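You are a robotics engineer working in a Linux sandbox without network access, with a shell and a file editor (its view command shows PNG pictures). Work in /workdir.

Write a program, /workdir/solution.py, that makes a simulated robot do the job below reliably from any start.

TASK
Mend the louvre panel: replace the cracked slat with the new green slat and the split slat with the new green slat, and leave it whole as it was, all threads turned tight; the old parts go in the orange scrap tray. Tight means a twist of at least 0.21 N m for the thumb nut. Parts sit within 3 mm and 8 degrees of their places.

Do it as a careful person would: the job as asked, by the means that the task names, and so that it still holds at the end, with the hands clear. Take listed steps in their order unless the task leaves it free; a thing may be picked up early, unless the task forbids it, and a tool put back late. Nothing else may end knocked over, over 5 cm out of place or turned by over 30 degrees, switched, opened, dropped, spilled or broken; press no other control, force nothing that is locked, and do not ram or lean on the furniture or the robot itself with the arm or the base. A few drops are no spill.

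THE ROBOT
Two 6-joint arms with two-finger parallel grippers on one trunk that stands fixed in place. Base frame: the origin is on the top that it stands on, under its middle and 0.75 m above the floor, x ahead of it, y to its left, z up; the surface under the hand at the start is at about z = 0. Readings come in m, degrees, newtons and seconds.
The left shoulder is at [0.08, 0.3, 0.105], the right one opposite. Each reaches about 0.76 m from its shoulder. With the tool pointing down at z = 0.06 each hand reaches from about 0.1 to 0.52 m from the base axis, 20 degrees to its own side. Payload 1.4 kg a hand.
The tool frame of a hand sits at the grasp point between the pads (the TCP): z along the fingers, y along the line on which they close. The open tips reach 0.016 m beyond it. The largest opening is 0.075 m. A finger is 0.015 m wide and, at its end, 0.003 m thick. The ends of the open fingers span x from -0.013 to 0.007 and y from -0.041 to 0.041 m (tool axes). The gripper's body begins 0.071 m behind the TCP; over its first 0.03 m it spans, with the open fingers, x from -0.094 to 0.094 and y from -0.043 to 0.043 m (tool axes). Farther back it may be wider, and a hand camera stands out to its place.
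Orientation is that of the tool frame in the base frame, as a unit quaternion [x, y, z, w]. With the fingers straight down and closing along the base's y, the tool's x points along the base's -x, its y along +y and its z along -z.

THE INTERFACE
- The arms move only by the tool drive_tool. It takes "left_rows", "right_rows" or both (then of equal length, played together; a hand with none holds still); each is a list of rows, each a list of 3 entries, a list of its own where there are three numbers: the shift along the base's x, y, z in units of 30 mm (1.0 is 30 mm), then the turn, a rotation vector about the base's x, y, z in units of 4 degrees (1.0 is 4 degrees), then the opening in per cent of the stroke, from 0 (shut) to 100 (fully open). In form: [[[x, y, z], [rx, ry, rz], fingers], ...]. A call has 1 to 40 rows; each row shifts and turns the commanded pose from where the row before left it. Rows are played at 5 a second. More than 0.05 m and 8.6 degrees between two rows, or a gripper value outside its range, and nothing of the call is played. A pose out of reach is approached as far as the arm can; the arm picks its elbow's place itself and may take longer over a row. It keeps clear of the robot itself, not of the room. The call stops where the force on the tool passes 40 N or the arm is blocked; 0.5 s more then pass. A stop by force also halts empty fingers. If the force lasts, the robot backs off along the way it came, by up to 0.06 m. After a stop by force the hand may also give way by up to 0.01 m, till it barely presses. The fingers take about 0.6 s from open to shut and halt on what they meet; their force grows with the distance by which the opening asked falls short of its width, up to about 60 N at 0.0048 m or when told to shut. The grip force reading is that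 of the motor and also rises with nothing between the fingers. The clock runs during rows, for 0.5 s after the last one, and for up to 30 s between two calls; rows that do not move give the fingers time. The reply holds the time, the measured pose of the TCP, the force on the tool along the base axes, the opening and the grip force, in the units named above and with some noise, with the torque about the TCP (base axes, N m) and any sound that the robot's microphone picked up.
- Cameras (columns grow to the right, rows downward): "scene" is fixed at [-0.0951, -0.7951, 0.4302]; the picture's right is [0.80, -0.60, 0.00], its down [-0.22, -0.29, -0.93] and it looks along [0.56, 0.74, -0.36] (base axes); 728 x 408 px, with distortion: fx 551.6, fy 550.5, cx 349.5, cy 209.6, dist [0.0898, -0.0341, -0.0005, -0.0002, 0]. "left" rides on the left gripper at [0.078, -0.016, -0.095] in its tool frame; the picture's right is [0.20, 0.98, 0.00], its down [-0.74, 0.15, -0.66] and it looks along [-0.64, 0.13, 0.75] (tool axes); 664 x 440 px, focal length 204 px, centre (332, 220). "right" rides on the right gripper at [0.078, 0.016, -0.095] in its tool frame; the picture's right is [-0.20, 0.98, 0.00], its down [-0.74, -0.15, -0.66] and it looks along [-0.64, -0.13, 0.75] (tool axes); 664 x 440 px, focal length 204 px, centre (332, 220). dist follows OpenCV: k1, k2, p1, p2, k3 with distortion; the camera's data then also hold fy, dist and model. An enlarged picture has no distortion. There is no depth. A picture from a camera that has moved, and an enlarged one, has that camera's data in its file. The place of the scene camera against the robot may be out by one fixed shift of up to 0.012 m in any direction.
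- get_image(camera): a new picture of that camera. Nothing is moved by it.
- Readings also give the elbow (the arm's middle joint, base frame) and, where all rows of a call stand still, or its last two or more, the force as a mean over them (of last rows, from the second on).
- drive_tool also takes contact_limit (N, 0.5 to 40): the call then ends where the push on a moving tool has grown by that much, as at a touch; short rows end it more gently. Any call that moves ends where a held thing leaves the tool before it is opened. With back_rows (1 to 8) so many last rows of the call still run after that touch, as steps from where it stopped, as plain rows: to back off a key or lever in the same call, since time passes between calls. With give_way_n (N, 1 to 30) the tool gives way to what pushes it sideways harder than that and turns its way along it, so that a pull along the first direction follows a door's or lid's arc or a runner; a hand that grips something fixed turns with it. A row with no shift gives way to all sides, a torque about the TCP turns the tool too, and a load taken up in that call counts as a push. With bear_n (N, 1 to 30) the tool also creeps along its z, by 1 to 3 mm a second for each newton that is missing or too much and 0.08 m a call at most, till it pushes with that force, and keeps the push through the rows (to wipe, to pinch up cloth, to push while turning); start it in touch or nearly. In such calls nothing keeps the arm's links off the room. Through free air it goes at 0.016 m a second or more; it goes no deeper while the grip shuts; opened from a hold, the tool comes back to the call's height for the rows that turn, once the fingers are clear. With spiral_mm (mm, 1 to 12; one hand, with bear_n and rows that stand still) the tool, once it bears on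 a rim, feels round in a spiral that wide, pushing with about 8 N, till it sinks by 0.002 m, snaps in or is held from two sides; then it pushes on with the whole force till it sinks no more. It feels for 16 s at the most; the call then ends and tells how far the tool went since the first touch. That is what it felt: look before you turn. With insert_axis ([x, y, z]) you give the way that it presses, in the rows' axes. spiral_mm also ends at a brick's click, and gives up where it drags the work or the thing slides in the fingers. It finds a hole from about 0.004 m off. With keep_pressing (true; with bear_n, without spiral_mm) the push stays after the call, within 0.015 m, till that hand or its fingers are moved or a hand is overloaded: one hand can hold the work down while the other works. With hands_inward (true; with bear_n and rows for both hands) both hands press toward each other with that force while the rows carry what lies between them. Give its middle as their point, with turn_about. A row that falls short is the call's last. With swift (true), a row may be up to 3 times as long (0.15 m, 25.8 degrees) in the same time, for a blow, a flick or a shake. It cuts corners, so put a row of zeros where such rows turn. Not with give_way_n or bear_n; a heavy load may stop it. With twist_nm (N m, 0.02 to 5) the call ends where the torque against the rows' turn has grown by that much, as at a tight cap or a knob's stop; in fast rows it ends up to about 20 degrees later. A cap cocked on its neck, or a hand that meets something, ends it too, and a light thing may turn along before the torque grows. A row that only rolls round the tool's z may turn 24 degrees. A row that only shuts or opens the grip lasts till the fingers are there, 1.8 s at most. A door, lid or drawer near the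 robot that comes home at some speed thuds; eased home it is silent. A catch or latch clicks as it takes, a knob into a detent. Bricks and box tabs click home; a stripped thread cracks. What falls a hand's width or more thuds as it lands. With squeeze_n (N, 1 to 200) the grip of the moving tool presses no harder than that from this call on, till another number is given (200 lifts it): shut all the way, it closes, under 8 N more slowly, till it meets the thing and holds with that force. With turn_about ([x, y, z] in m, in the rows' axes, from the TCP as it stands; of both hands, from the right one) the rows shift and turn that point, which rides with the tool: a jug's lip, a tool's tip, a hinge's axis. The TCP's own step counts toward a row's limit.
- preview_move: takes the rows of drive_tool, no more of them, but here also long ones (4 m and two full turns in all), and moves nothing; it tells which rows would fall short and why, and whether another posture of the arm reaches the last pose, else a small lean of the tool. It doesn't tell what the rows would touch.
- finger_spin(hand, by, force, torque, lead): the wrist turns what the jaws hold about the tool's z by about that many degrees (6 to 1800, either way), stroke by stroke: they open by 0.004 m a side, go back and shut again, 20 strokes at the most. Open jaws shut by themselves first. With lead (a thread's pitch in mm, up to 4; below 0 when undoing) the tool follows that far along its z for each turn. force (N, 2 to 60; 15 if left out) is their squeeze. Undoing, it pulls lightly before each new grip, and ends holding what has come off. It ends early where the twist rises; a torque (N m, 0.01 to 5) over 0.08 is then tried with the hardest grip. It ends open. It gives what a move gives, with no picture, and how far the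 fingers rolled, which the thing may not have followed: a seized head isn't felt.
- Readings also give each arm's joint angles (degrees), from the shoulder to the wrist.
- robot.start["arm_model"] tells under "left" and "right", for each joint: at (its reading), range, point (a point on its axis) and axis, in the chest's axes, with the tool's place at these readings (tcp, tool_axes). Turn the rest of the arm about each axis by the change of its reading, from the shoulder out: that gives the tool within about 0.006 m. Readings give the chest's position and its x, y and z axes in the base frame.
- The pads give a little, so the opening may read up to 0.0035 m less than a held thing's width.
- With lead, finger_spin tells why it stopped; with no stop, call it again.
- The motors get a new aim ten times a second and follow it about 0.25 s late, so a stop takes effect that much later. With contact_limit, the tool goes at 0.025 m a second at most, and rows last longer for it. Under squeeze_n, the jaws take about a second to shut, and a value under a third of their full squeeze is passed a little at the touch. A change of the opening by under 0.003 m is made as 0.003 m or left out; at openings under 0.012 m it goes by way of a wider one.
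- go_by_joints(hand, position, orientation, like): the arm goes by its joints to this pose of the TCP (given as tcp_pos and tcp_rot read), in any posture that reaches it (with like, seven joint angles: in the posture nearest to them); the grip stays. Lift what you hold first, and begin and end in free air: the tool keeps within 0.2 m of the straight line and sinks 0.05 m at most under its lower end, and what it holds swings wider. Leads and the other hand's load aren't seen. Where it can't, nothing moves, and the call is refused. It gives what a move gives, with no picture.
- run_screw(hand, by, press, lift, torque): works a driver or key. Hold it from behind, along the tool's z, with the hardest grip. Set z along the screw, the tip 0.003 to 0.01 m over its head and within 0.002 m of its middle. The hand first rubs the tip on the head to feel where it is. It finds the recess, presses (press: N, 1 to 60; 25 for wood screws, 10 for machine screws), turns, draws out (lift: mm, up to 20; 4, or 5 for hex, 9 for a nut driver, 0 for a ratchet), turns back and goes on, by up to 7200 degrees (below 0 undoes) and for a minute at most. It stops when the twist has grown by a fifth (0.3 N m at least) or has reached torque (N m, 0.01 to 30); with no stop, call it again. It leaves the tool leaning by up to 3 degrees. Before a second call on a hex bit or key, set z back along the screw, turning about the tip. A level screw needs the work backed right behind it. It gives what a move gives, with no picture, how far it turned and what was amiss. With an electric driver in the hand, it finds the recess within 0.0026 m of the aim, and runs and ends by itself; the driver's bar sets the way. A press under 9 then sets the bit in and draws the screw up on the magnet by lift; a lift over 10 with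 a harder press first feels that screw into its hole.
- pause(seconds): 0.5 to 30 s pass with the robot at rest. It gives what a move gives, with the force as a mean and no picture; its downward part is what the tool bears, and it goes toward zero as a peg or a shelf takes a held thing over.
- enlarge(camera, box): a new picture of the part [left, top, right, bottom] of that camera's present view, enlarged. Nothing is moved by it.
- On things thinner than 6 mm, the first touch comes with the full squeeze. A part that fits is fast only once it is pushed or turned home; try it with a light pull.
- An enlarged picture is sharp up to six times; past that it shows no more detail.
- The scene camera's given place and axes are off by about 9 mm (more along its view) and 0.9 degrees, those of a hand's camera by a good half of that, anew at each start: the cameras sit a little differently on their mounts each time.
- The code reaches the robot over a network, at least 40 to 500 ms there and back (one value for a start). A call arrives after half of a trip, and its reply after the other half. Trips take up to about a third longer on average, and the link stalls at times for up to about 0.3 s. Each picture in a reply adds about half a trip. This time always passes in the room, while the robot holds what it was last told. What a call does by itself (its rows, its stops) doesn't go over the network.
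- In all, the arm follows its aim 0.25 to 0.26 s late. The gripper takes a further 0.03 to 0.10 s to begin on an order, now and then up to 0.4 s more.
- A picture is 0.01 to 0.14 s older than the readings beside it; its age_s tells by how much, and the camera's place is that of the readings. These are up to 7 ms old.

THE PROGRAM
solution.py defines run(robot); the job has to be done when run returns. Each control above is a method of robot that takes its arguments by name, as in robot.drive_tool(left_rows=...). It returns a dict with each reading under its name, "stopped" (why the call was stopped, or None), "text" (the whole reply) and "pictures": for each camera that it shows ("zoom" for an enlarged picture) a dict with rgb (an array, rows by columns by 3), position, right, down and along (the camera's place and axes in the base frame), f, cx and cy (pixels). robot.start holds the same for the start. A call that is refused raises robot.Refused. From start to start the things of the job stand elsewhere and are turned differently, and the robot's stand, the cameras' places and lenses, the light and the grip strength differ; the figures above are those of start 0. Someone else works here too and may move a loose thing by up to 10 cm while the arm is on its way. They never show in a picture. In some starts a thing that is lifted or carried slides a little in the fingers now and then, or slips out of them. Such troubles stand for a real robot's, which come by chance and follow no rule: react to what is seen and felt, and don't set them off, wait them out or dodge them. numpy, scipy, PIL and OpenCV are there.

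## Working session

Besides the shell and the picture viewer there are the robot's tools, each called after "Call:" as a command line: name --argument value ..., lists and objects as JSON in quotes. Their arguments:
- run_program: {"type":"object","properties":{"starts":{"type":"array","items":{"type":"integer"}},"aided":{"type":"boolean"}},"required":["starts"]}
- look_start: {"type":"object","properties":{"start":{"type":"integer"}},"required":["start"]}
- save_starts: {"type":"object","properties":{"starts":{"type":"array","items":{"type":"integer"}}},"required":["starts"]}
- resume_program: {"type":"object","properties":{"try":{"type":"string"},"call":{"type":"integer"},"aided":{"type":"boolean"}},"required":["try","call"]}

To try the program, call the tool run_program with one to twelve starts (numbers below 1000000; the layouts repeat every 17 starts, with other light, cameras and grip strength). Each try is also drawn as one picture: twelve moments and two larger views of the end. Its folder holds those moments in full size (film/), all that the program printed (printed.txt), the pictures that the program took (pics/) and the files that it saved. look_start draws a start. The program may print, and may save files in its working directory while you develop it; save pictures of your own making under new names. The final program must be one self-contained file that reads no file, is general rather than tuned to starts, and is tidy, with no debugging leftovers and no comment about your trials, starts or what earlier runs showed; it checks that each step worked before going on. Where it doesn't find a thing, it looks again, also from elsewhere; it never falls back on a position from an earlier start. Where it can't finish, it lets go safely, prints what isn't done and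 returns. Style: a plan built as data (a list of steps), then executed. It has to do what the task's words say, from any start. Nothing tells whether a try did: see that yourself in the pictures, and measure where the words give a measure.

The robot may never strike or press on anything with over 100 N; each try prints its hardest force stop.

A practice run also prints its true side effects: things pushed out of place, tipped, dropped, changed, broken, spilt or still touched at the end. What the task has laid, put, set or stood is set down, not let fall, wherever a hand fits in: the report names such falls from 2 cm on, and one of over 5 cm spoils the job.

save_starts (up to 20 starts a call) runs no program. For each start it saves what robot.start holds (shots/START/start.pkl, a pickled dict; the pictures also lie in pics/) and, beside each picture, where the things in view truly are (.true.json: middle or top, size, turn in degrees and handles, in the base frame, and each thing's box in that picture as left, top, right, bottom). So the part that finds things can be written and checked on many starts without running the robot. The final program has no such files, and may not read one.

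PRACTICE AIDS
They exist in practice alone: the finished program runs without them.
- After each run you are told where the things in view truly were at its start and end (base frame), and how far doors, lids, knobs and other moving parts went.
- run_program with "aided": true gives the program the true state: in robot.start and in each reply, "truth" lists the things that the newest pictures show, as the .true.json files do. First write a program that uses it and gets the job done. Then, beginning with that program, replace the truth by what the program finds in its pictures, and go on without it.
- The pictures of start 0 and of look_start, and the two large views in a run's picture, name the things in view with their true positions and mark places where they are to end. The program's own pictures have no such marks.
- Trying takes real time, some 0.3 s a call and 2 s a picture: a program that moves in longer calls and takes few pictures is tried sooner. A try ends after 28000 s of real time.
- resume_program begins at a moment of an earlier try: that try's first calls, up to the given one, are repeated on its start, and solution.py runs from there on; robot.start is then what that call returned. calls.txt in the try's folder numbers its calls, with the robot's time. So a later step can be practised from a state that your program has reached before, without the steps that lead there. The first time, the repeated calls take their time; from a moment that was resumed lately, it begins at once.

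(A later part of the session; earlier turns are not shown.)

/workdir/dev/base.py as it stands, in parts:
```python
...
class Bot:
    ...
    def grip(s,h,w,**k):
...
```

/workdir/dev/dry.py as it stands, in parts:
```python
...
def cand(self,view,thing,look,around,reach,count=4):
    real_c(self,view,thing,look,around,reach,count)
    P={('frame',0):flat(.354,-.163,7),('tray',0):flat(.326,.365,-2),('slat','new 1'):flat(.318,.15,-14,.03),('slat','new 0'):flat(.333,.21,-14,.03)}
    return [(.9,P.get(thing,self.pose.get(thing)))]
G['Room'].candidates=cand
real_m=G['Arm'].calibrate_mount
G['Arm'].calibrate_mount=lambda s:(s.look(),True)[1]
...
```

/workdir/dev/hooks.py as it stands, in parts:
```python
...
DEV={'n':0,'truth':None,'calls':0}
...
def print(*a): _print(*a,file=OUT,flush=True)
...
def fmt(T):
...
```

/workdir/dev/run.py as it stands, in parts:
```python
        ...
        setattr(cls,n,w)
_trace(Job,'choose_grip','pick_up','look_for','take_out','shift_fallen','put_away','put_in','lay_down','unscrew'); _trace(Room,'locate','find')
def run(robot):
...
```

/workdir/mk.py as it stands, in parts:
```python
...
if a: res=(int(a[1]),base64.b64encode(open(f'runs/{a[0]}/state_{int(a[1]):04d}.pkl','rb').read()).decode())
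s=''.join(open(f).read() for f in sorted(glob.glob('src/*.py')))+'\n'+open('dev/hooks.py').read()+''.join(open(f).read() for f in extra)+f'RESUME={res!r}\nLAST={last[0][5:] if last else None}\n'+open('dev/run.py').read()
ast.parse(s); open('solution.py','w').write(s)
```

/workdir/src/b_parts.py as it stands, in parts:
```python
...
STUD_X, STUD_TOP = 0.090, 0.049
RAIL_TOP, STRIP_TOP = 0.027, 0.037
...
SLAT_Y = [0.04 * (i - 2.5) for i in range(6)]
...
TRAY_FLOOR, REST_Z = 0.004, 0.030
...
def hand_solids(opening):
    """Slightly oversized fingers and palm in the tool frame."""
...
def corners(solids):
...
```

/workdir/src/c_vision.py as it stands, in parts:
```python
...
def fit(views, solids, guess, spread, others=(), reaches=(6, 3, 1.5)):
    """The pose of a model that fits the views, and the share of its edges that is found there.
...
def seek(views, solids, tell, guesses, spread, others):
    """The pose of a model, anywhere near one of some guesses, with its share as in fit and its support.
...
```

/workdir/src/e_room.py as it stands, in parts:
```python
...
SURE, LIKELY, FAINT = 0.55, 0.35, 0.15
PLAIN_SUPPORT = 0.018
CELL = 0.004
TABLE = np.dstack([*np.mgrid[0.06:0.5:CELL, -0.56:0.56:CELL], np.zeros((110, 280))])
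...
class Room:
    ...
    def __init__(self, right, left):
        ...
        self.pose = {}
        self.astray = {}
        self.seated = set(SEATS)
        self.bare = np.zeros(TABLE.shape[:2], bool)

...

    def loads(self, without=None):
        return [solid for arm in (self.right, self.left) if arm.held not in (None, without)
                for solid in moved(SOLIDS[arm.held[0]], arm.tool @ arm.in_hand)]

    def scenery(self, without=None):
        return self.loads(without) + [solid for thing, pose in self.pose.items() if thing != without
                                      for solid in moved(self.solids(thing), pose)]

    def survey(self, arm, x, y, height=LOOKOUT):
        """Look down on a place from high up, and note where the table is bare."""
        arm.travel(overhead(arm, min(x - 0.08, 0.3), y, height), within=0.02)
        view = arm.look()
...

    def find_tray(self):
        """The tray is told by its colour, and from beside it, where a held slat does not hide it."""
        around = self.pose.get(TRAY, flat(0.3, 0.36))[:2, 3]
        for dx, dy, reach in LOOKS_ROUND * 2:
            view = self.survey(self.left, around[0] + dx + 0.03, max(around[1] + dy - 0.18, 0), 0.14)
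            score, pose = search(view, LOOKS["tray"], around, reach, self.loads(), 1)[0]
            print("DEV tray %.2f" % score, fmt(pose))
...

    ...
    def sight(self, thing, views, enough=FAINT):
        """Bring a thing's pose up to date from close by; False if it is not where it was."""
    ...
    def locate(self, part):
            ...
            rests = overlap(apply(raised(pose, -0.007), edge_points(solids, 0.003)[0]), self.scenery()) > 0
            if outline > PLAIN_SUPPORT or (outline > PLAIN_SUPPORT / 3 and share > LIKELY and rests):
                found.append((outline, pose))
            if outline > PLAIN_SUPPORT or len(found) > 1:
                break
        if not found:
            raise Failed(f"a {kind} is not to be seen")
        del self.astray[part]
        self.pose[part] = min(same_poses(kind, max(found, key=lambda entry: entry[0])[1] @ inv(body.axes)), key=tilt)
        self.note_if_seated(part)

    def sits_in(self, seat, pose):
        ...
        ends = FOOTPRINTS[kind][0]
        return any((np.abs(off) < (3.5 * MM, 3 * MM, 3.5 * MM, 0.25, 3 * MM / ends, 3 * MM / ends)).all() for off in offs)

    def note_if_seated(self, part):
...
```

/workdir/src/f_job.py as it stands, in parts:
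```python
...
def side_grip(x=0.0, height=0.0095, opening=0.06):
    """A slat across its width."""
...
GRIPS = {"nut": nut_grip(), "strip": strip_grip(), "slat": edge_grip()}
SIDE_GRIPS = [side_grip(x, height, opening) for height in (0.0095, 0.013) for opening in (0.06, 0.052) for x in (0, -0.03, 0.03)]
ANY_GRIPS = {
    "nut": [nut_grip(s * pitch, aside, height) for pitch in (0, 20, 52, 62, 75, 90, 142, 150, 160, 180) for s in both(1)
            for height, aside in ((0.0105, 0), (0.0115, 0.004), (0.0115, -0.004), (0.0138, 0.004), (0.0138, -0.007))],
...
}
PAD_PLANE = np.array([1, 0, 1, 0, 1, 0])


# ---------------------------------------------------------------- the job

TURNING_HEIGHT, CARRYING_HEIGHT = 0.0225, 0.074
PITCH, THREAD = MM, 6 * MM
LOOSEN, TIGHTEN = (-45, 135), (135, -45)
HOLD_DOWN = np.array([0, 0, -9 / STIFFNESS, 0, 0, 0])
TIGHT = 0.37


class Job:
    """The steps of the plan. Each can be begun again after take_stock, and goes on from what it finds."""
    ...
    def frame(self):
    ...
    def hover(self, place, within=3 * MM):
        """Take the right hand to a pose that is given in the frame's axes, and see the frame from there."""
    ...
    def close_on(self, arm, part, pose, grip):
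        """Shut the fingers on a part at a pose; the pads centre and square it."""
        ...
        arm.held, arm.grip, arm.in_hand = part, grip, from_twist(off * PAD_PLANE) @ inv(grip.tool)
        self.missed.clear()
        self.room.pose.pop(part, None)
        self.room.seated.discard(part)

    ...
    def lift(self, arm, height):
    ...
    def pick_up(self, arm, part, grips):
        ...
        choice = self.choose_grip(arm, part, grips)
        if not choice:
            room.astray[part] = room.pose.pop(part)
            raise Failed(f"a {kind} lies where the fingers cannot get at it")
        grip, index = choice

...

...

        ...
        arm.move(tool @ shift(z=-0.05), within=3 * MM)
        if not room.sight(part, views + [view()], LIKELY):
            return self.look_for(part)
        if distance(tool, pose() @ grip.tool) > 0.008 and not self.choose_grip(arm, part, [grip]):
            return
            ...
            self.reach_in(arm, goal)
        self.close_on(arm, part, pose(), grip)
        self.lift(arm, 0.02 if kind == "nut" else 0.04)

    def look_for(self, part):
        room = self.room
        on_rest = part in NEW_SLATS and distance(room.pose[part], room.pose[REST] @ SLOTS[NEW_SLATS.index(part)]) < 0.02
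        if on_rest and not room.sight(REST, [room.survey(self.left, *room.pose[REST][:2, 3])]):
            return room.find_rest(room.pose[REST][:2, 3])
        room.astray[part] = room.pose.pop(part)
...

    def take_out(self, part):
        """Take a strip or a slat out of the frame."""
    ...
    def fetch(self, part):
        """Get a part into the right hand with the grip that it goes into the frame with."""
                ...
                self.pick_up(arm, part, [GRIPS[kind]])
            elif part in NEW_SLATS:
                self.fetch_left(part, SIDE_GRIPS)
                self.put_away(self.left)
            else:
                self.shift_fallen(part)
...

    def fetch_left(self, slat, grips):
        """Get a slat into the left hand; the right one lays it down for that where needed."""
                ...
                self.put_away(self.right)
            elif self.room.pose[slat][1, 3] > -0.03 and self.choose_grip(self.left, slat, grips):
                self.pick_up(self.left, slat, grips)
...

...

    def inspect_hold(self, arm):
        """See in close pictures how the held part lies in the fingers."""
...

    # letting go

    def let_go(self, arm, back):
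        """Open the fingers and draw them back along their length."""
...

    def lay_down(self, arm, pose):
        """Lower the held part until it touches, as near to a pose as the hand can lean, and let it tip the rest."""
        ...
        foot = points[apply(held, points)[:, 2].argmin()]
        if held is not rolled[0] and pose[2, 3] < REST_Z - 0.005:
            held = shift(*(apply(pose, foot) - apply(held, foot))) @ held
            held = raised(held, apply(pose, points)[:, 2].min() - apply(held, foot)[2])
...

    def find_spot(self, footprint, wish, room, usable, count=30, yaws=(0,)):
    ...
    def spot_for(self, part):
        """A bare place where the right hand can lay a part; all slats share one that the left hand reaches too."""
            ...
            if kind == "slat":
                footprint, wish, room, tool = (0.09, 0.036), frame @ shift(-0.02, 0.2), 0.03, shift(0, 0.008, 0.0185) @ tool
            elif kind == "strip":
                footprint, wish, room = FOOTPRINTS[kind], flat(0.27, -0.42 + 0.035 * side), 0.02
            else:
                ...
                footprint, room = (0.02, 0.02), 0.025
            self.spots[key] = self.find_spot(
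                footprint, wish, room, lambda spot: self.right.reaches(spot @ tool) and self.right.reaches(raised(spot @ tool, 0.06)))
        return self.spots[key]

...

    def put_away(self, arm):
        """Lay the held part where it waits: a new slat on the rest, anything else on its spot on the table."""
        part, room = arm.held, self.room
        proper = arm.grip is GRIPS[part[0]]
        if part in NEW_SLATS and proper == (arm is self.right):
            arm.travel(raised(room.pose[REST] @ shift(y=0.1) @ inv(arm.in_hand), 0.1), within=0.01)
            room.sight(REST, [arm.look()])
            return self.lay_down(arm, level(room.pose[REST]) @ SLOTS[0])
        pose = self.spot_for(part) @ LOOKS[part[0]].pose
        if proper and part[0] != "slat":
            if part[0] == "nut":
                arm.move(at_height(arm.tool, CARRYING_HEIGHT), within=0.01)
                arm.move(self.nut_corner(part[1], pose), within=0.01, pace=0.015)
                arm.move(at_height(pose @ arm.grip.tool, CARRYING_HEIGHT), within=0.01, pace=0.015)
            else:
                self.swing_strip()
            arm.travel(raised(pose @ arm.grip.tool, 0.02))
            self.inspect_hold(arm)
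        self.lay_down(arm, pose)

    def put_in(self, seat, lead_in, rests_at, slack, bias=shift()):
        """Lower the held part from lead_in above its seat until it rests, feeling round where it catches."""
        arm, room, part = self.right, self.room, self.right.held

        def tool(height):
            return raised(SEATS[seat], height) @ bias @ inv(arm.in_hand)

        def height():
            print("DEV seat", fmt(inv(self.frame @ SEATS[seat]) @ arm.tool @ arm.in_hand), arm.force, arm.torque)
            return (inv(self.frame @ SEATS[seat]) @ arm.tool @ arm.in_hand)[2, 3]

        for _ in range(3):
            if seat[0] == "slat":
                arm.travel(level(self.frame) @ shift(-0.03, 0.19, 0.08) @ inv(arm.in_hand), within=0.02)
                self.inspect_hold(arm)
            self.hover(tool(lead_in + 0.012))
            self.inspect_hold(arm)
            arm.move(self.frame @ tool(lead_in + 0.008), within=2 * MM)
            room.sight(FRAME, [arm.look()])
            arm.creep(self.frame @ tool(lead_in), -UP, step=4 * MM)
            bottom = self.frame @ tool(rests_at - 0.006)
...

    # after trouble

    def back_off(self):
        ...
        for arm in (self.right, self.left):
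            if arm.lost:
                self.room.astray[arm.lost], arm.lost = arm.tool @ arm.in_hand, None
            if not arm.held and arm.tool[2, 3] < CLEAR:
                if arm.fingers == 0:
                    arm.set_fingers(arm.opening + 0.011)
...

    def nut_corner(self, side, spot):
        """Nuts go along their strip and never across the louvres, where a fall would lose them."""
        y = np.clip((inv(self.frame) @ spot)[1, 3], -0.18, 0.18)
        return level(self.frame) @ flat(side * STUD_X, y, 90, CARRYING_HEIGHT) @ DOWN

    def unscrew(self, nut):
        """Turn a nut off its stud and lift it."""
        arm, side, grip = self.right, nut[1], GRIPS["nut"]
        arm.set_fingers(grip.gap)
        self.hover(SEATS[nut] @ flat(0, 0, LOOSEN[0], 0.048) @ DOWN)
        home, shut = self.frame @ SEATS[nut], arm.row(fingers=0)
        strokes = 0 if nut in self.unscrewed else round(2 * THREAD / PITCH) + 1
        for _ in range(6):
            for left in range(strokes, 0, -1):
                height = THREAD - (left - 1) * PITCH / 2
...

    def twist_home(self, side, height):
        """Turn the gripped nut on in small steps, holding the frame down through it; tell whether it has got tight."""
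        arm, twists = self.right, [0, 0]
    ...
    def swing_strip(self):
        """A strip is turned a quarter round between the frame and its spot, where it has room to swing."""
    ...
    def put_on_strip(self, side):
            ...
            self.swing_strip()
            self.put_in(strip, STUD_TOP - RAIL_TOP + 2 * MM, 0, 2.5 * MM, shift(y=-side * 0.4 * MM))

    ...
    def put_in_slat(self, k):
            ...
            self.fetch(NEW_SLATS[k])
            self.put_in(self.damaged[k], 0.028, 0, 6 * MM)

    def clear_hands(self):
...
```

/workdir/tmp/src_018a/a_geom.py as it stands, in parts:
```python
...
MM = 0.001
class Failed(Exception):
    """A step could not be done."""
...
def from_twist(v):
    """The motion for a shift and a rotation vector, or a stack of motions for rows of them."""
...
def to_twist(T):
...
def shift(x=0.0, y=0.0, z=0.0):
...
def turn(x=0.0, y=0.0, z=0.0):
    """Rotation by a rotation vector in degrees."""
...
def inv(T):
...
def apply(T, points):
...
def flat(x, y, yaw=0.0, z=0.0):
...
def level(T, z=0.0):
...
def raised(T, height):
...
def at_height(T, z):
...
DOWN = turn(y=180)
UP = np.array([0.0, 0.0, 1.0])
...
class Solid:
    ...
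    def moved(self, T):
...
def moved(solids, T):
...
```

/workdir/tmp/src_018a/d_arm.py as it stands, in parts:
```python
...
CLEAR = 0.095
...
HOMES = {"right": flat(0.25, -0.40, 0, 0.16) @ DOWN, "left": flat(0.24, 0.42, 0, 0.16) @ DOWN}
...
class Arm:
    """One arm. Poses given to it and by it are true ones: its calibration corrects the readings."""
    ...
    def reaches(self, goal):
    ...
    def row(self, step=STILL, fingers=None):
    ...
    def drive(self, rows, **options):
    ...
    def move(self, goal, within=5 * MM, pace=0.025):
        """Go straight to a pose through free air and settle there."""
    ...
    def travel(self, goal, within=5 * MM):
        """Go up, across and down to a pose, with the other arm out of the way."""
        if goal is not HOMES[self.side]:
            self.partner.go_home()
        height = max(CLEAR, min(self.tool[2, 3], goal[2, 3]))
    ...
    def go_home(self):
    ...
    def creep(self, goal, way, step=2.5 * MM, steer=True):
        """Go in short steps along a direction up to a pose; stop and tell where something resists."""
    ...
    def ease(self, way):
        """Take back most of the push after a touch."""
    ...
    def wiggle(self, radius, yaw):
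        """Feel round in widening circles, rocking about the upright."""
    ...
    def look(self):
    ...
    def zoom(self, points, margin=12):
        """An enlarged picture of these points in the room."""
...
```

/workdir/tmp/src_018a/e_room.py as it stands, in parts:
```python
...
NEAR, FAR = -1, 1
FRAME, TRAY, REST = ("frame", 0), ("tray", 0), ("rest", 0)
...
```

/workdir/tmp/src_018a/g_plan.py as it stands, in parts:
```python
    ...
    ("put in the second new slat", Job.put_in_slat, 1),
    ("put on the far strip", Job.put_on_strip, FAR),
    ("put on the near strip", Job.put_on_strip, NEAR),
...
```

View /workdir/tmp/a.png

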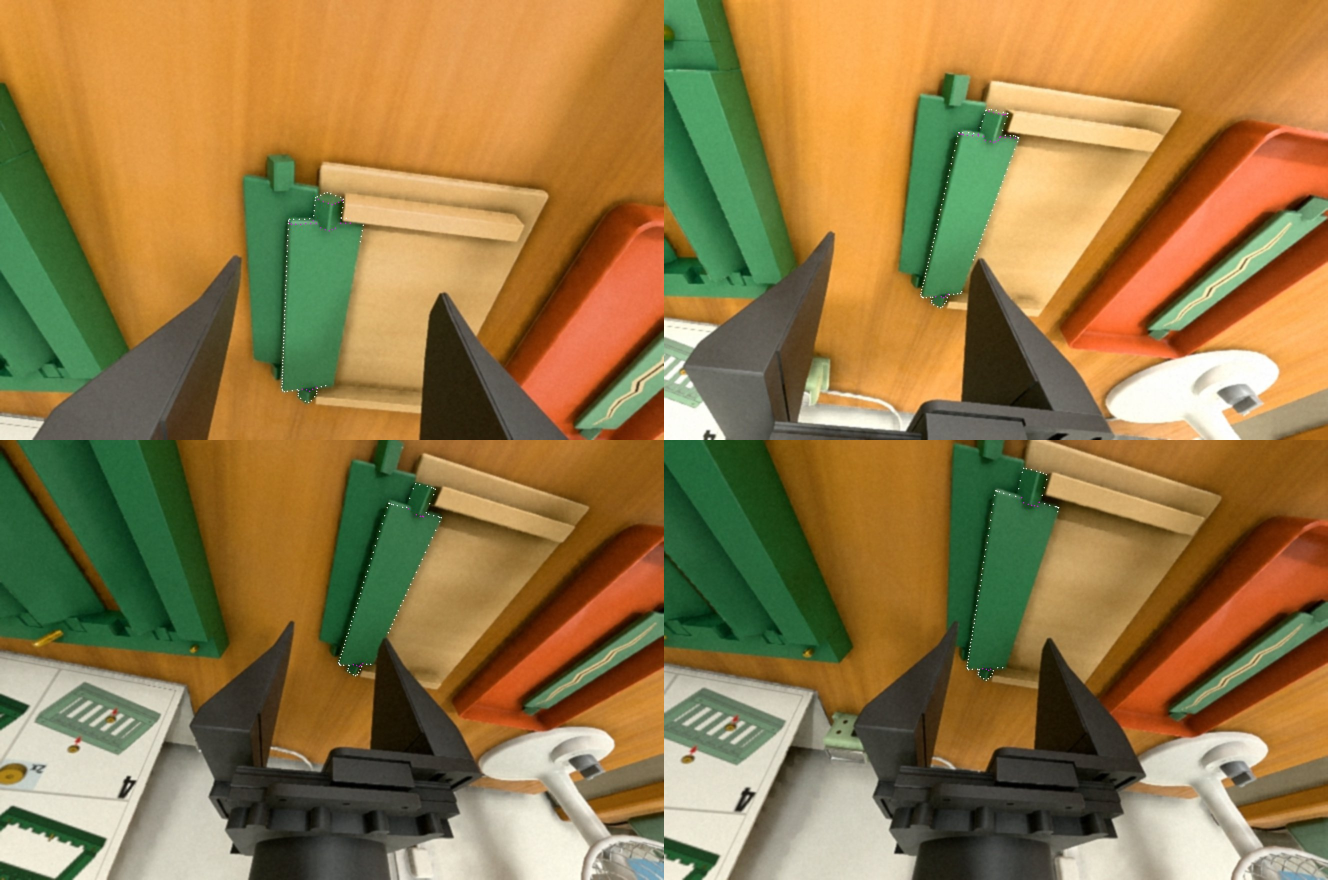

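```bash
cd /workdir && cat > dev/ed.py <<'EOF'
def sub(f,a,b,n=1):
    s=open(f).read(); assert s.count(a)>=1,(f,a); assert n==0 or s.count(a)==n,(f,a,s.count(a)); open(f,'w').write(s.replace(a,b))
def between(f,a,b,new):
    s=open(f).read(); assert s.count(a)==1,(f,a); i=s.index(a); j=s.index(b,i+1); open(f,'w').write(s[:i]+new+s[j:])
G,B,V,A,R,J,P=['src/%s.py'%n for n in 'a_geom b_parts c_vision d_arm e_room f_job g_plan'.split()]
EOF
python3 - <<'EOF'
exec(open('dev/ed.py').read())
sub(R,'''            if outline > PLAIN_SUPPORT or (outline > PLAIN_SUPPORT / 3 and share > LIKELY and rests):
                found.append((outline, pose))
            if outline > PLAIN_SUPPORT or len(found) > 1:
''','''            plain = outline > 0.018 and (share > FAINT or kind == "nut")
            if plain or (rests and outline * share > 0.003):
                found.append((outline, pose))
            if plain or len(found) > 1:
''')
sub(R,'PLAIN_SUPPORT = 0.018\n','')
sub(R,'''        del self.astray[part]
        self.pose[part] = min(''','''        del self.astray[part]
        self.last_found = part
        self.pose[part] = min(''')
sub(R,'''        self.astray = {}
''','''        self.astray, self.last_found = {}, None
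''')
between(R,'    def loads(self','    def scenery','''    def loads(self, without=None):
        """What the hands hold; for a part that is held out to be taken, the hand that holds it."""
        solids = []
        for arm in (self.right, self.left):
            if arm.held in self.pose:
                solids += moved(hand_solids(arm.opening), arm.tool)
            elif arm.held not in (None, without):
                solids += moved(SOLIDS[arm.held[0]], arm.tool @ arm.in_hand)
        return solids

''')
sub(A,'''        if goal is not HOMES[self.side]:
''','''        if goal is not HOMES[self.side] and not self.partner.held:
''')
sub(A,'with the other arm out of the way."""','with the other arm out of the way unless that holds something."""')

sub(J,'''SIDE_GRIPS = [side_grip(x, height, opening) for height in (0.0095, 0.013) for opening in (0.06, 0.052) for x in (0, -0.03, 0.03)]
''','''SIDE_GRIPS = [side_grip(x, height, opening) for height in (0.0095, 0.013) for opening in (0.06, 0.052) for x in (0, -0.03, 0.03)]
PASSING_GRIPS = [side_grip(0.048, height, opening) for height in (0.0095, 0.013) for opening in (0.06, 0.052)]
''')
sub(J,'''        if not room.sight(part, views + [view()], LIKELY):
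            return self.look_for(part)
''','''        if not room.sight(part, views + [view()], FAINT if part == room.last_found else LIKELY):
            return self.look_for(part)
''')
sub(J,'''        self.close_on(arm, part, pose(), grip)
        self.lift(''','''        self.close_on(arm, part, pose(), grip)
        if arm.partner.held:
            self.let_go(arm.partner, 0.05)
            arm.partner.go_home()
        self.lift(''')
sub(J,'''        room = self.room
        on_rest =''','''        room = self.room
        if self.left.held:
            raise Failed("a slat is not to be seen in the left hand")
        on_rest =''')
sub(J,'''        self.missed.clear()
''','''        self.missed.clear()
        self.room.last_found = None
''')
sub(J,'''            elif part in NEW_SLATS:
                self.fetch_left(part, SIDE_GRIPS)
                self.put_away(self.left)
''','''            elif kind == "slat":
                self.hold_out(part)
''')
sub(J,'''    def fetch_left(self''','''    def hold_out(self, slat):
        """A slat that lies flat is held out by the left hand, leaning as it does in the frame."""
        arm, meeting = self.left, self.spot_for(slat) @ shift(z=0.075)
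        if not arm.held:
            self.fetch_left(slat, PASSING_GRIPS)
        self.right.go_home()
        arm.travel(meeting @ inv(arm.in_hand))
        self.room.pose[slat] = arm.tool @ arm.in_hand

    def fetch_left(self''')
sub(J,'''        if not choice:
            room.astray[part] = room.pose.pop(part)
            raise Failed(f"a {kind} lies where the fingers cannot get at it")
''','''        if not choice:
            room.astray[part] = room.pose.pop(part)
            raise Failed(f"a {kind} lies where the fingers cannot get at it")
''')
sub(J,'''            if arm.lost:
                self.room.astray[arm.lost], arm.lost = arm.tool @ arm.in_hand, None
            if not arm.held and arm.tool[2, 3] < CLEAR:
''','''            self.room.pose.pop(arm.held or arm.lost, None)
            if arm.lost:
                self.room.astray[arm.lost], arm.lost = arm.tool @ arm.in_hand, None
            if not arm.held and arm.tool[2, 3] < CLEAR + 0.015:
''')

between(J,'    def inspect_hold','    # letting go','''    def inspect_hold(self, arm, over_frame=False):
        """See in close pictures how the held part lies in the fingers; over the frame, only a small change is believed."""
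        kind, plain = arm.held[0], arm.look()
        in_hand = from_twist(to_twist(arm.in_hand @ arm.grip.tool) * PAD_PLANE) @ inv(arm.grip.tool)
        window = [(-0.105, 0, 0), (-0.02, 0, 0)] if kind == "slat" else corners(SOLIDS["nut"][:1])
        views = [arm.zoom(apply(arm.tool @ in_hand, window))] + [plain] * (kind != "nut")
        tool, solids, others = views[0].tool, moved(SOLIDS[kind], in_hand), self.room.scenery(arm.held)
        pose, share = fit(views, solids, tool, (3, 0.3, 5, 0.1, 0.3 if kind == "nut" else 1.5, 0.3), others)
        if share < SURE and (kind == "nut" or not over_frame):
            sought = seek(views, solids, LOOKS[kind].tell, [tool], (7, 0.3, 5, 0.1, 5, 0.3), others)
            pose, share = max((pose, share), (sought[0], sought[1] - 0.1), key=lambda found: found[1])
        print("DEV in hand", fmt(arm.in_hand @ arm.grip.tool), "->", fmt(inv(tool) @ pose @ in_hand @ arm.grip.tool), "%.2f" % share)
        if share > (SURE if over_frame and kind != "nut" else LIKELY):
            arm.in_hand = inv(tool) @ pose @ in_hand

''')
sub(J,'''        if held is not rolled[0] and pose[2, 3] < REST_Z - 0.005:
''','''        if held is not rolled[0]:
''')
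sub(J,'''                footprint, wish, room, tool = (0.09, 0.036), frame @ shift(-0.02, 0.2), 0.03, shift(0, 0.008, 0.0185) @ tool
''','''                footprint, wish, room, tool = (0.09, 0.036), frame @ shift(-0.02, 0.2), 0.03, shift(0, 0.008, 0.0185) @ tool
                wish[1, 3] = max(wish[1, 3], 0.02)
''')
sub(J,'''            self.spots[key] = self.find_spot(
                footprint, wish, room, lambda spot: self.right.reaches(spot @ tool) and self.right.reaches(raised(spot @ tool, 0.06)))
''','''            self.spots[key] = self.find_spot(footprint, wish, room, lambda spot: (kind != "slat" or spot[1, 3] > LEFT_REACH + 0.015)
                                             and self.right.reaches(spot @ tool) and self.right.reaches(raised(spot @ tool, 0.06)))
''')
sub(J,'self.room.pose[slat][1, 3] > -0.03 and','self.room.pose[slat][1, 3] > LEFT_REACH and')
sub(J,'TURNING_HEIGHT, CARRYING_HEIGHT = 0.0225, 0.074\n','LEFT_REACH = -0.04\nTURNING_HEIGHT, NUT_CLEARANCE = 0.0225, 0.008\n')

between(J,'    def put_away','    # after trouble','''    def put_away(self, arm):
        """Lay the held part on its spot on the table."""
        part = arm.held
        pose = self.spot_for(part) @ LOOKS[part[0]].pose
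        if arm.grip is GRIPS[part[0]] and part[0] != "slat":
            if part[0] == "nut":
                self.carry_nut([self.nut_corner(part[1], pose), pose @ turn(z=90)])
            else:
                self.swing_strip()
            arm.travel(raised(pose @ arm.grip.tool, 0.02))
            self.inspect_hold(arm)
        self.lay_down(arm, pose)

    def put_in(self, seat, bias=shift()):
        """Lower the held part into its seat until it rests, feeling round where it catches."""
        arm, room, part, way = self.right, self.room, self.right.held, WAYS[seat[0]]

        def tool(place):
            return SEATS[seat] @ place @ bias @ inv(arm.in_hand)

        def height():
            print("DEV seat", fmt(inv(self.frame @ SEATS[seat]) @ arm.tool @ arm.in_hand), arm.force, arm.torque)
            return (inv(self.frame @ SEATS[seat]) @ arm.tool @ arm.in_hand)[2, 3] - way.rests_at

        for _ in range(3):
            if seat[0] == "slat":
                arm.travel(level(self.frame) @ shift(-0.03, 0.19, 0.08) @ inv(arm.in_hand), within=0.02)
                self.inspect_hold(arm)
            self.hover(tool(raised(way.path[0], 0.012)))
            self.inspect_hold(arm, over_frame=True)
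            arm.move(self.frame @ tool(raised(way.path[0], 0.008)), within=2 * MM)
            room.sight(FRAME, [arm.look()])
            for place in way.path:
                if arm.creep(self.frame @ tool(place), -UP):
                    break
            bottom = self.frame @ tool(shift(z=way.rests_at - 0.006))
            arm.creep(bottom, -UP)
            for radius, yaw in way.feel:
                if not 2 * MM < height() < way.feel_below:
                    break
                arm.wiggle(radius * MM, yaw)
                if arm.force[2] < 4:
                    arm.creep(bottom, -UP, steer=False)
            if height() < way.slack:
                arm.ease(-UP)
                self.let_go(arm, 0.04)
                return self.confirm_seat(part, seat, way.rests_at)
            self.lift(arm, way.path[0][2, 3] + 0.01 - way.rests_at - height())
        raise Failed(f"a {seat[0]} does not go into its seat")

    def confirm_seat(self, part, seat, rests_at=0.0):
        """See that a part sits in its seat."""
        arm, room, kind = self.right, self.room, part[0]
        room.seated.add(seat)
        if kind == "slat":
            self.hover(flat(0.065, SLAT_Y[seat[1]] + 0.02, 0, 0.1) @ DOWN, within=0.01)
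        else:
            room.sight(FRAME, [arm.look()])
        room.seated.remove(seat)
        room.pose[part] = raised(self.frame @ SEATS[seat], rests_at)
        view = arm.plain_view if kind == "strip" else arm.zoom(apply(room.pose[part], corners(SOLIDS[kind])))
        pose, share = fit([view], SOLIDS[kind], room.pose[part], (2, 2, 1, 1, 0.5, 1), room.scenery(part))
        print("DEV confirm", part, fmt(inv(room.pose[part]) @ pose), "%.2f" % share)
        if share > FAINT and room.sits_in(seat, pose):
            room.pose[part] = pose
            room.note_if_seated(part)
        else:
            self.look_for(part)
        if seat not in room.seated:
            raise Failed(f"a {kind} does not sit in its seat")

''')
sub(J,'''PAD_PLANE = np.array([1, 0, 1, 0, 1, 0])
''','''PAD_PLANE = np.array([1, 0, 1, 0, 1, 0])

# How a part goes into its seat: its poses on the way down, the height at which it rests and the slack on that, and
# below what height over it the hand feels round a catch, with what radii (mm) and yaws (degrees).
# A slat goes between the rails one end after the other.
Way = namedtuple("Way", "path rests_at slack feel_below feel")
WAYS = {
    "nut": Way([shift(z=0.014)], 6 * MM, 2.5 * MM, 0.02, [(1.5, 0), (2.5, 0), (3.5, 0), (3.5, 0)]),
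    "strip": Way([shift(z=0.024)], 0, 2 * MM, 0.03, [(1.5, 2), (2, 3), (2.5, 4), (2.5, 4)]),
    "slat": Way([shift(x * MM, 0, z * MM) @ turn(y=-3) for x, z in ((1.5, 31), (1.5, 25), (-1.5, 18))], 0, 6 * MM, 0.018,
                [(1.5, 0.5), (2.5, 1), (3.5, 1.5), (3.5, 2)]),
}
''')
between(J,'    def nut_corner','    def unscrew','''    def nut_corner(self, side, spot):
        """Nuts go along their strip and never across the louvres, where a fall would lose them."""
        y = np.clip((inv(self.frame) @ spot)[1, 3], -0.18, 0.18)
        return level(self.frame) @ flat(side * STUD_X, y, 90)

    def carry_nut(self, places):
        """Take the held nut over some places in turn, just higher than the studs."""
        arm = self.right
        self.inspect_hold(arm)
        height = STUD_TOP + NUT_CLEARANCE + arm.in_hand[2, 3]
        for goal in [arm.tool] + [place @ DOWN for place in places]:
            arm.move(at_height(goal, height), within=0.005, pace=0.015)

''')
between(J,'            self.inspect_hold(arm)\n            arm.move(at_height(arm.tool, CARRYING_HEIGHT + 0.003)','\n    def twist_home','''            self.carry_nut([self.nut_corner(side, arm.tool), self.nut_corner(side, self.frame)])
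            self.put_in(nut)
''')
sub(J,'self.put_in(strip, STUD_TOP - RAIL_TOP + 2 * MM, 0, 2.5 * MM, shift(y=-side * 0.4 * MM))','self.put_in(strip, shift(y=-side * 0.4 * MM))')
sub(J,'self.put_in(self.damaged[k], 0.028, 0, 6 * MM)\n','''self.put_in(self.damaged[k])

    def check_slats(self):
        """All slats have to sit in their notches before the strips go on."""
        for seat in [("slat", i) for i in range(len(SLAT_Y))]:
            if seat in self.room.seated:
                self.confirm_seat(seat, seat)
            else:
                self.fetch(seat)
                self.put_in(seat)
''')
sub(P,'''    ("put on the far strip"''','''    ("check that all slats sit right", Job.check_slats),
    ("put on the far strip"''')
sub(R,'''        return any((np.abs(off) < (3.5 * MM, 3 * MM, 3.5 * MM, 0.25, 3 * MM / ends, 3 * MM / ends)).all() for off in offs)''',
'''        slack = 2.5 * MM
        return any((np.abs(off) < (3.5 * MM, slack, slack, 0.15, slack / ends, slack / ends)).all() for off in offs)''')
EOF
grep -n "CARRYING\|SIDE_GRIPS\|REST_Z" src/*.py; grep -h "DEV confirm ('nut" runs/017*/out.txt | cut -c1-90 | head -20
```

```text
src/b_parts.py:9:TRAY_FLOOR, REST_Z = 0.004, 0.030
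src/e_room.py:8:SLOTS = [shift(0, y, REST_Z) for y in both(0.031)]
src/e_room.py:27:    "racked slat": Look(is_green, [(0.1, 0.032, -1), (0.086, 0.022, 0), (0.073, 0.012, 1)], [REST_Z], range(-60, 61, 4),
src/e_room.py:28:                        shift(z=REST_Z)),
src/f_job.py:31:SIDE_GRIPS = [side_grip(x, height, opening) for height in (0.0095, 0.013) for opening in (0.06, 0.052) for x in (0, -0.03, 0.03)]
src/f_job.py:37:    "slat": SIDE_GRIPS + [edge_grip(x, height) for height in (0.0197, 0.028) for x in (-0.015, 0.02, -0.045)],
src/f_job.py:249:        if grip.width == SIDE_GRIPS[0].width and goal[2, 3] < 0.025:
DEV confirm ('nut', 1) [0.2 -0.2 0.5 | -0.10 -0.12 0.43] 0.45
DEV confirm ('nut', -1) [-0.0 -0.1 0.5 | -0.38 0.12 -0.56] 0.57
DEV confirm ('nut', 1) [-0.1 -0.3 0.1 | 0.00 -0.07 -0.08] 0.54
DEV confirm ('nut', -1) [-0.0 -0.6 0.4 | -0.07 0.03 -0.13] 0.51
DEV confirm ('nut', 1) [-0.1 -0.6 0.1 | -0.24 -0.10 0.23] 0.54
DEV confirm ('nut', -1) [0.4 -0.5 0.6 | -0.10 0.23 0.17] 0.52
DEV confirm ('nut', 1) [0.3 -0.5 0.9 | -0.26 -0.07 0.34] 0.57
DEV confirm ('nut', -1) [-0.5 -0.6 1.0 | -0.24 0.05 -0.31] 0.54
DEV confirm ('nut', 1) [-0.5 -0.7 0.3 | -0.17 -0.07 -0.29] 0.55
DEV confirm ('nut', -1) [-0.1 -0.7 1.0 | -0.31 0.22 0.36] 0.57
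DEV confirm ('nut', 1) [-0.2 -0.2 -0.1 | -0.19 -0.03 0.16] 0.54
DEV confirm ('nut', -1) [-0.0 -0.7 0.6 | -0.15 0.09 0.09] 0.59
DEV confirm ('nut', 1) [-0.2 -0.2 -0.0 | -0.09 -0.00 -0.44] 0.58
DEV confirm ('nut', -1) [-0.2 -0.4 0.5 | -0.40 0.10 -0.51] 0.58
```

```bash
cd /workdir && python3 - <<'EOF'
exec(open('dev/ed.py').read())
sub(J,'''        room.seated.add(seat)
        if kind == "slat":
            self.hover(flat(0.065, SLAT_Y[seat[1]] + 0.02, 0, 0.1) @ DOWN, within=0.01)
        else:
            room.sight(FRAME, [arm.look()])
        room.seated.remove(seat)
''','''        if kind == "slat":
            room.seated.add(seat)
            self.hover(flat(0.065, SLAT_Y[seat[1]] + 0.02, 0, 0.1) @ DOWN, within=0.01)
            room.seated.remove(seat)
        else:
            room.sight(FRAME, [arm.look()])
''')
sub(J,'''        self.right.go_home()
        arm.travel(meeting''','''        arm.travel(meeting''')
sub('dev/dry.py',"real_m=G['Arm']","""def find_tray(self):
    try: real_t(self)
    except G['Failed']: pass
    self.pose['tray',0]=flat(.326,.365,-2)
real_t=G['Room'].find_tray; G['Room'].find_tray=find_tray
real_m=G['Arm']""")
sub('dev/dry.py',"('slat','new 1'):flat(.318,.15,-14,.03),('slat','new 0'):flat(.333,.21,-14,.03)","('slat','new 0'):flat(.318,.15,-14,.03),('slat','new 1'):flat(.333,.21,-14,.03)")
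sub('dev/hooks.py',"'lay_down','unscrew')","'lay_down','unscrew','hold_out')")
EOF
cat > dev/exp.py <<'EOF'
# practice only: extra steps that try the hand-over, the slat check and ways of feeling for the dowels
def _rng(job):
    if 'rng' not in DEV:
        st=job.right.robot.start; DEV['rng']=np.random.default_rng(int(abs(st['left_tcp_pos'][0])*1e4+abs(st['right_tcp_pos'][2])*1e7+abs(st['left_tcp_pos'][2])*1e9))
    return DEV['rng']
def exp_pass(job,i):
    seat=('slat',i)
    if not DEV.get('passed'):
        job.take_out(seat); DEV['passed']=True; job.put_away(job.right)
    if seat not in job.room.seated: job.fetch(seat); job.put_in(seat)
def exp_misseat(job):
    if DEV.get('mis'): return
    rng=_rng(job); seat=('slat',int(rng.choice([0,2,3,5]))); arm=job.right
    job.take_out(seat); DEV['mis']=True
    off=[flat(0,.003,2.5),flat(0,-.003,2.5),flat(0,.003,-2.5),flat(0,-.003,-2.5),flat(0,.005,0)][rng.integers(5)]
    goal=job.frame@SEATS[seat]@off@inv(arm.in_hand); arm.move(raised(goal,.03),within=MM); arm.creep(goal,-UP); arm.ease(-UP)
    print('DEV misseat',seat,fmt(inv(job.frame@SEATS[seat])@arm.tool@arm.in_hand)); job.let_go(arm,.04); job.room.seated.add(seat)
_wiggle=Arm.wiggle
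def _wig(self,radius,yaw):
    v=DEV.get('variant',0)
    if v==0: return _wiggle(self,radius,yaw)
    if v==1: return _wiggle(self,0.5*MM,yaw*1.25)
    n=36; a=np.linspace(0,2*np.pi,n+1); k=np.arange(n+1)
    path=np.c_[radius*.6*np.sin(3*a),radius*.6*np.sin(2*a),3*MM*(k%4==1)+3*MM*(k%4==2),np.zeros((n+1,2)),np.radians(yaw*.4)*np.sin(a)]
    self.drive([self.row(s) for s in np.diff(path,axis=0)]+[self.row()])
Arm.wiggle=_wig
def exp_strip(job,side,n):
    seat=('strip',side); rng=_rng(job); key=('strip done',side,n)
    if seat in job.room.seated and DEV.get(key): return
    job.fetch(seat); DEV[key]=True
    DEV['variant']=int((n+DEV.setdefault('v0',rng.integers(3)))%3)
    bias=flat(rng.normal()*.3*MM,-side*.4*MM+rng.normal()*.3*MM,rng.normal()*.25)
    print('DEV variant',DEV['variant'],side,fmt(bias))
    try: job.put_in(seat,bias)
    finally: DEV['variant']=0
def exp_strip_high(job):
    seat=('strip',NEAR)
    if DEV.get('high'): return job.put_on_strip(NEAR)
    job.fetch(seat); DEV['high']=True; keep=WAYS['strip']; WAYS['strip']=keep._replace(slack=.015,feel=[])
    try: job.put_in(seat,flat(0,.4*MM,.6))
    finally: WAYS['strip']=keep
def _after(name,*steps):
    k=[s[0] for s in PLAN].index(name)+1; PLAN[k:k]=steps
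_after('put in the second new slat',('pass a slat',exp_pass,4),('misseat',exp_misseat))
_after('put on the far strip',*[('far strip again',exp_strip,FAR,n) for n in range(3)])
_after('put on the near strip',*[('near strip again',exp_strip,NEAR,n) for n in range(3)],('strip left high',exp_strip_high))
EOF
python3 mk.py dev/exp.py && time python3 dev/dry.py && grep -E "^(===|TROUBLE|> hold|DEV tray)" tmp/dry/out.txt | cut -c1-120; awk '/pass a slat/{p=1} /misseat/{p=0} p' tmp/dry/out.txt | grep -v "^   fit" | cut -c1-150 | head -40
```

```text
dry run ended, clock 1451.6000000001225
=== step 0 calibrate the right arm: call 0, clock 0, real 0
=== step 1 find the damaged slats: call 21, clock 30, real 1
=== step 2 calibrate the left arm: call 27, clock 35, real 2
=== step 3 find the new slats and the tray: call 44, clock 58, real 3
DEV tray 0.57 [201.0 267.0 0.0 | 0.00 0.00 -10.00]
DEV tray 0.57 [120.0 105.0 0.0 | 0.00 0.00 -10.00]
DEV tray 0.57 [123.0 87.0 0.0 | 0.00 0.00 -10.00]
=== step 4 take off the near nut: call 54, clock 68, real 4
=== step 5 take off the far nut: call 139, clock 196, real 6
=== step 6 take off the near strip: call 224, clock 328, real 8
=== step 7 take off the far strip: call 258, clock 372, real 8
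=== step 8 lay the first damaged slat in the tray: call 292, clock 415, real 9
DEV tray 0.45 [221.0 278.0 0.0 | 0.00 0.00 -4.00]
DEV tray 0.45 [113.0 122.0 0.0 | 0.00 0.00 -4.00]
DEV tray 0.44 [113.0 107.0 0.0 | 0.00 0.00 -4.00]
=== step 9 put in the first new slat: call 371, clock 521, real 11
=== step 10 lay the second damaged slat in the tray: call 425, clock 581, real 11
DEV tray 0.45 [221.0 278.0 0.0 | 0.00 0.00 -4.00]
DEV tray 0.45 [113.0 122.0 0.0 | 0.00 0.00 -4.00]
DEV tray 0.44 [113.0 107.0 0.0 | 0.00 0.00 -4.00]
=== step 11 put in the second new slat: call 503, clock 686, real 13
=== step 12 pass a slat: call 557, clock 748, real 14
=== step 13 misseat: call 668, clock 887, real 15
=== step 14 check that all slats sit right: call 698, clock 924, real 15
=== step 15 put on the far strip: call 717, clock 934, real 15
=== step 16 far strip again: call 764, clock 985, real 15
=== step 17 far strip again: call 803, clock 1025, real 16
=== step 18 far strip again: call 842, clock 1065, real 16
=== step 19 put on the near strip: call 881, clock 1105, real 17
=== step 20 near strip again: call 929, clock 1158, real 17
=== step 21 near strip again: call 968, clock 1197, real 17
=== step 22 near strip again: call 1007, clock 1237, real 18
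=== step 23 strip left high: call 1046, clock 1277, real 18
=== step 24 put on the far nut: call 1085, clock 1317, real 19
=== step 25 tighten the far nut: call 1131, clock 1362, real 19
=== step 26 put on the near nut: call 1143, clock 1384, real 19
=== step 27 tighten the near nut: call 1188, clock 1427, real 20
=== step 28 take the hands away: call 1200, clock 1449, real 20
=== end: call 1201, clock 1452, real 20
=== step 12 pass a slat: call 557, clock 748, real 14
> take_out ('slat', 4) #557
DEV gripped [-0.0 -0.0 0.0 | 0.00 0.00 -0.00] 0.005
> put_away right #571
> lay_down right #571
DEV set down False [-0.0 -0.0 -12.0 | 0.00 -0.00 -0.00] [0 0 0] [0 0 0]
> choose_grip right ('slat', 4) #586
  grip None part [236.0 40.0 7.5 | 49.94 3.05 6.55]
> choose_grip left ('slat', 4) #586
  grip ('[48.0 7.3 6.1 | -50.00 -0.00 0.00]', 0.06, 0) part [236.0 40.0 7.5 | 49.94 3.05 6.55]
> pick_up left ('slat', 4) #586
> choose_grip left ('slat', 4) #586
  grip ('[48.0 7.3 6.1 | -50.00 -0.00 0.00]', 0.06, 0) part [236.0 40.0 7.5 | 49.94 3.05 6.55]
DEV gripped [-0.0 0.0 -6.0 | 0.00 0.00 0.00] 0.042
> choose_grip right ('slat', 4) #614
  grip ('[-15.0 -12.7 15.1 | 40.00 -0.00 -0.00]', 0.016, 0) part [236.0 40.0 75.0 | -0.00 -0.00 7.00]
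> pick_up right ('slat', 4) #614
> choose_grip right ('slat', 4) #614
  grip ('[-15.0 -12.7 15.1 | 40.00 -0.00 -0.00]', 0.016, 0) part [236.0 40.0 75.0 | -0.00 -0.00 7.00]
DEV gripped [0.0 0.0 0.0 | -0.00 -0.00 -0.00] 0.005
> put_in ('slat', 4) #632
DEV in hand [0.0 0.0 0.0 | 0.00 -0.00 -0.00] -> [0.0 -0.0 0.0 | 0.00 -0.00 0.00] 0.90
DEV in hand [0.0 -0.0 0.0 | 0.00 -0.00 0.00] -> [0.0 -0.0 0.0 | -0.00 -0.00 0.00] 0.90
DEV seat [0.0 -0.0 -6.0 | 0.00 0.00 0.00] [0 0 0] [0 0 0]
DEV seat [0.0 -0.0 -6.0 | 0.00 0.00 0.00] [0 0 0] [0 0 0]
DEV confirm ('slat', 4) [0.0 0.0 0.0 | 0.00 0.00 0.00] 0.90Traceback (most recent call last):
  File "<stdin>", line 24, in <module>
  File "<string>", line 2, in sub
AssertionError: ('dev/hooks.py', "'lay_down','unscrew')")

real	0m20.381s
user	0m27.603s
sys	0m0.371s
```

```bash
cd /workdir && grep -n "_trace(Job" dev/hooks.py | cut -c1-200; sed -i "s/_trace(Job,'choose_grip',/_trace(Job,'hold_out','choose_grip',/" dev/hooks.py && python3 mk.py dev/exp.py && python3 dev/dry.py
```

```text
dry run ended, clock 1451.6000000001225
```

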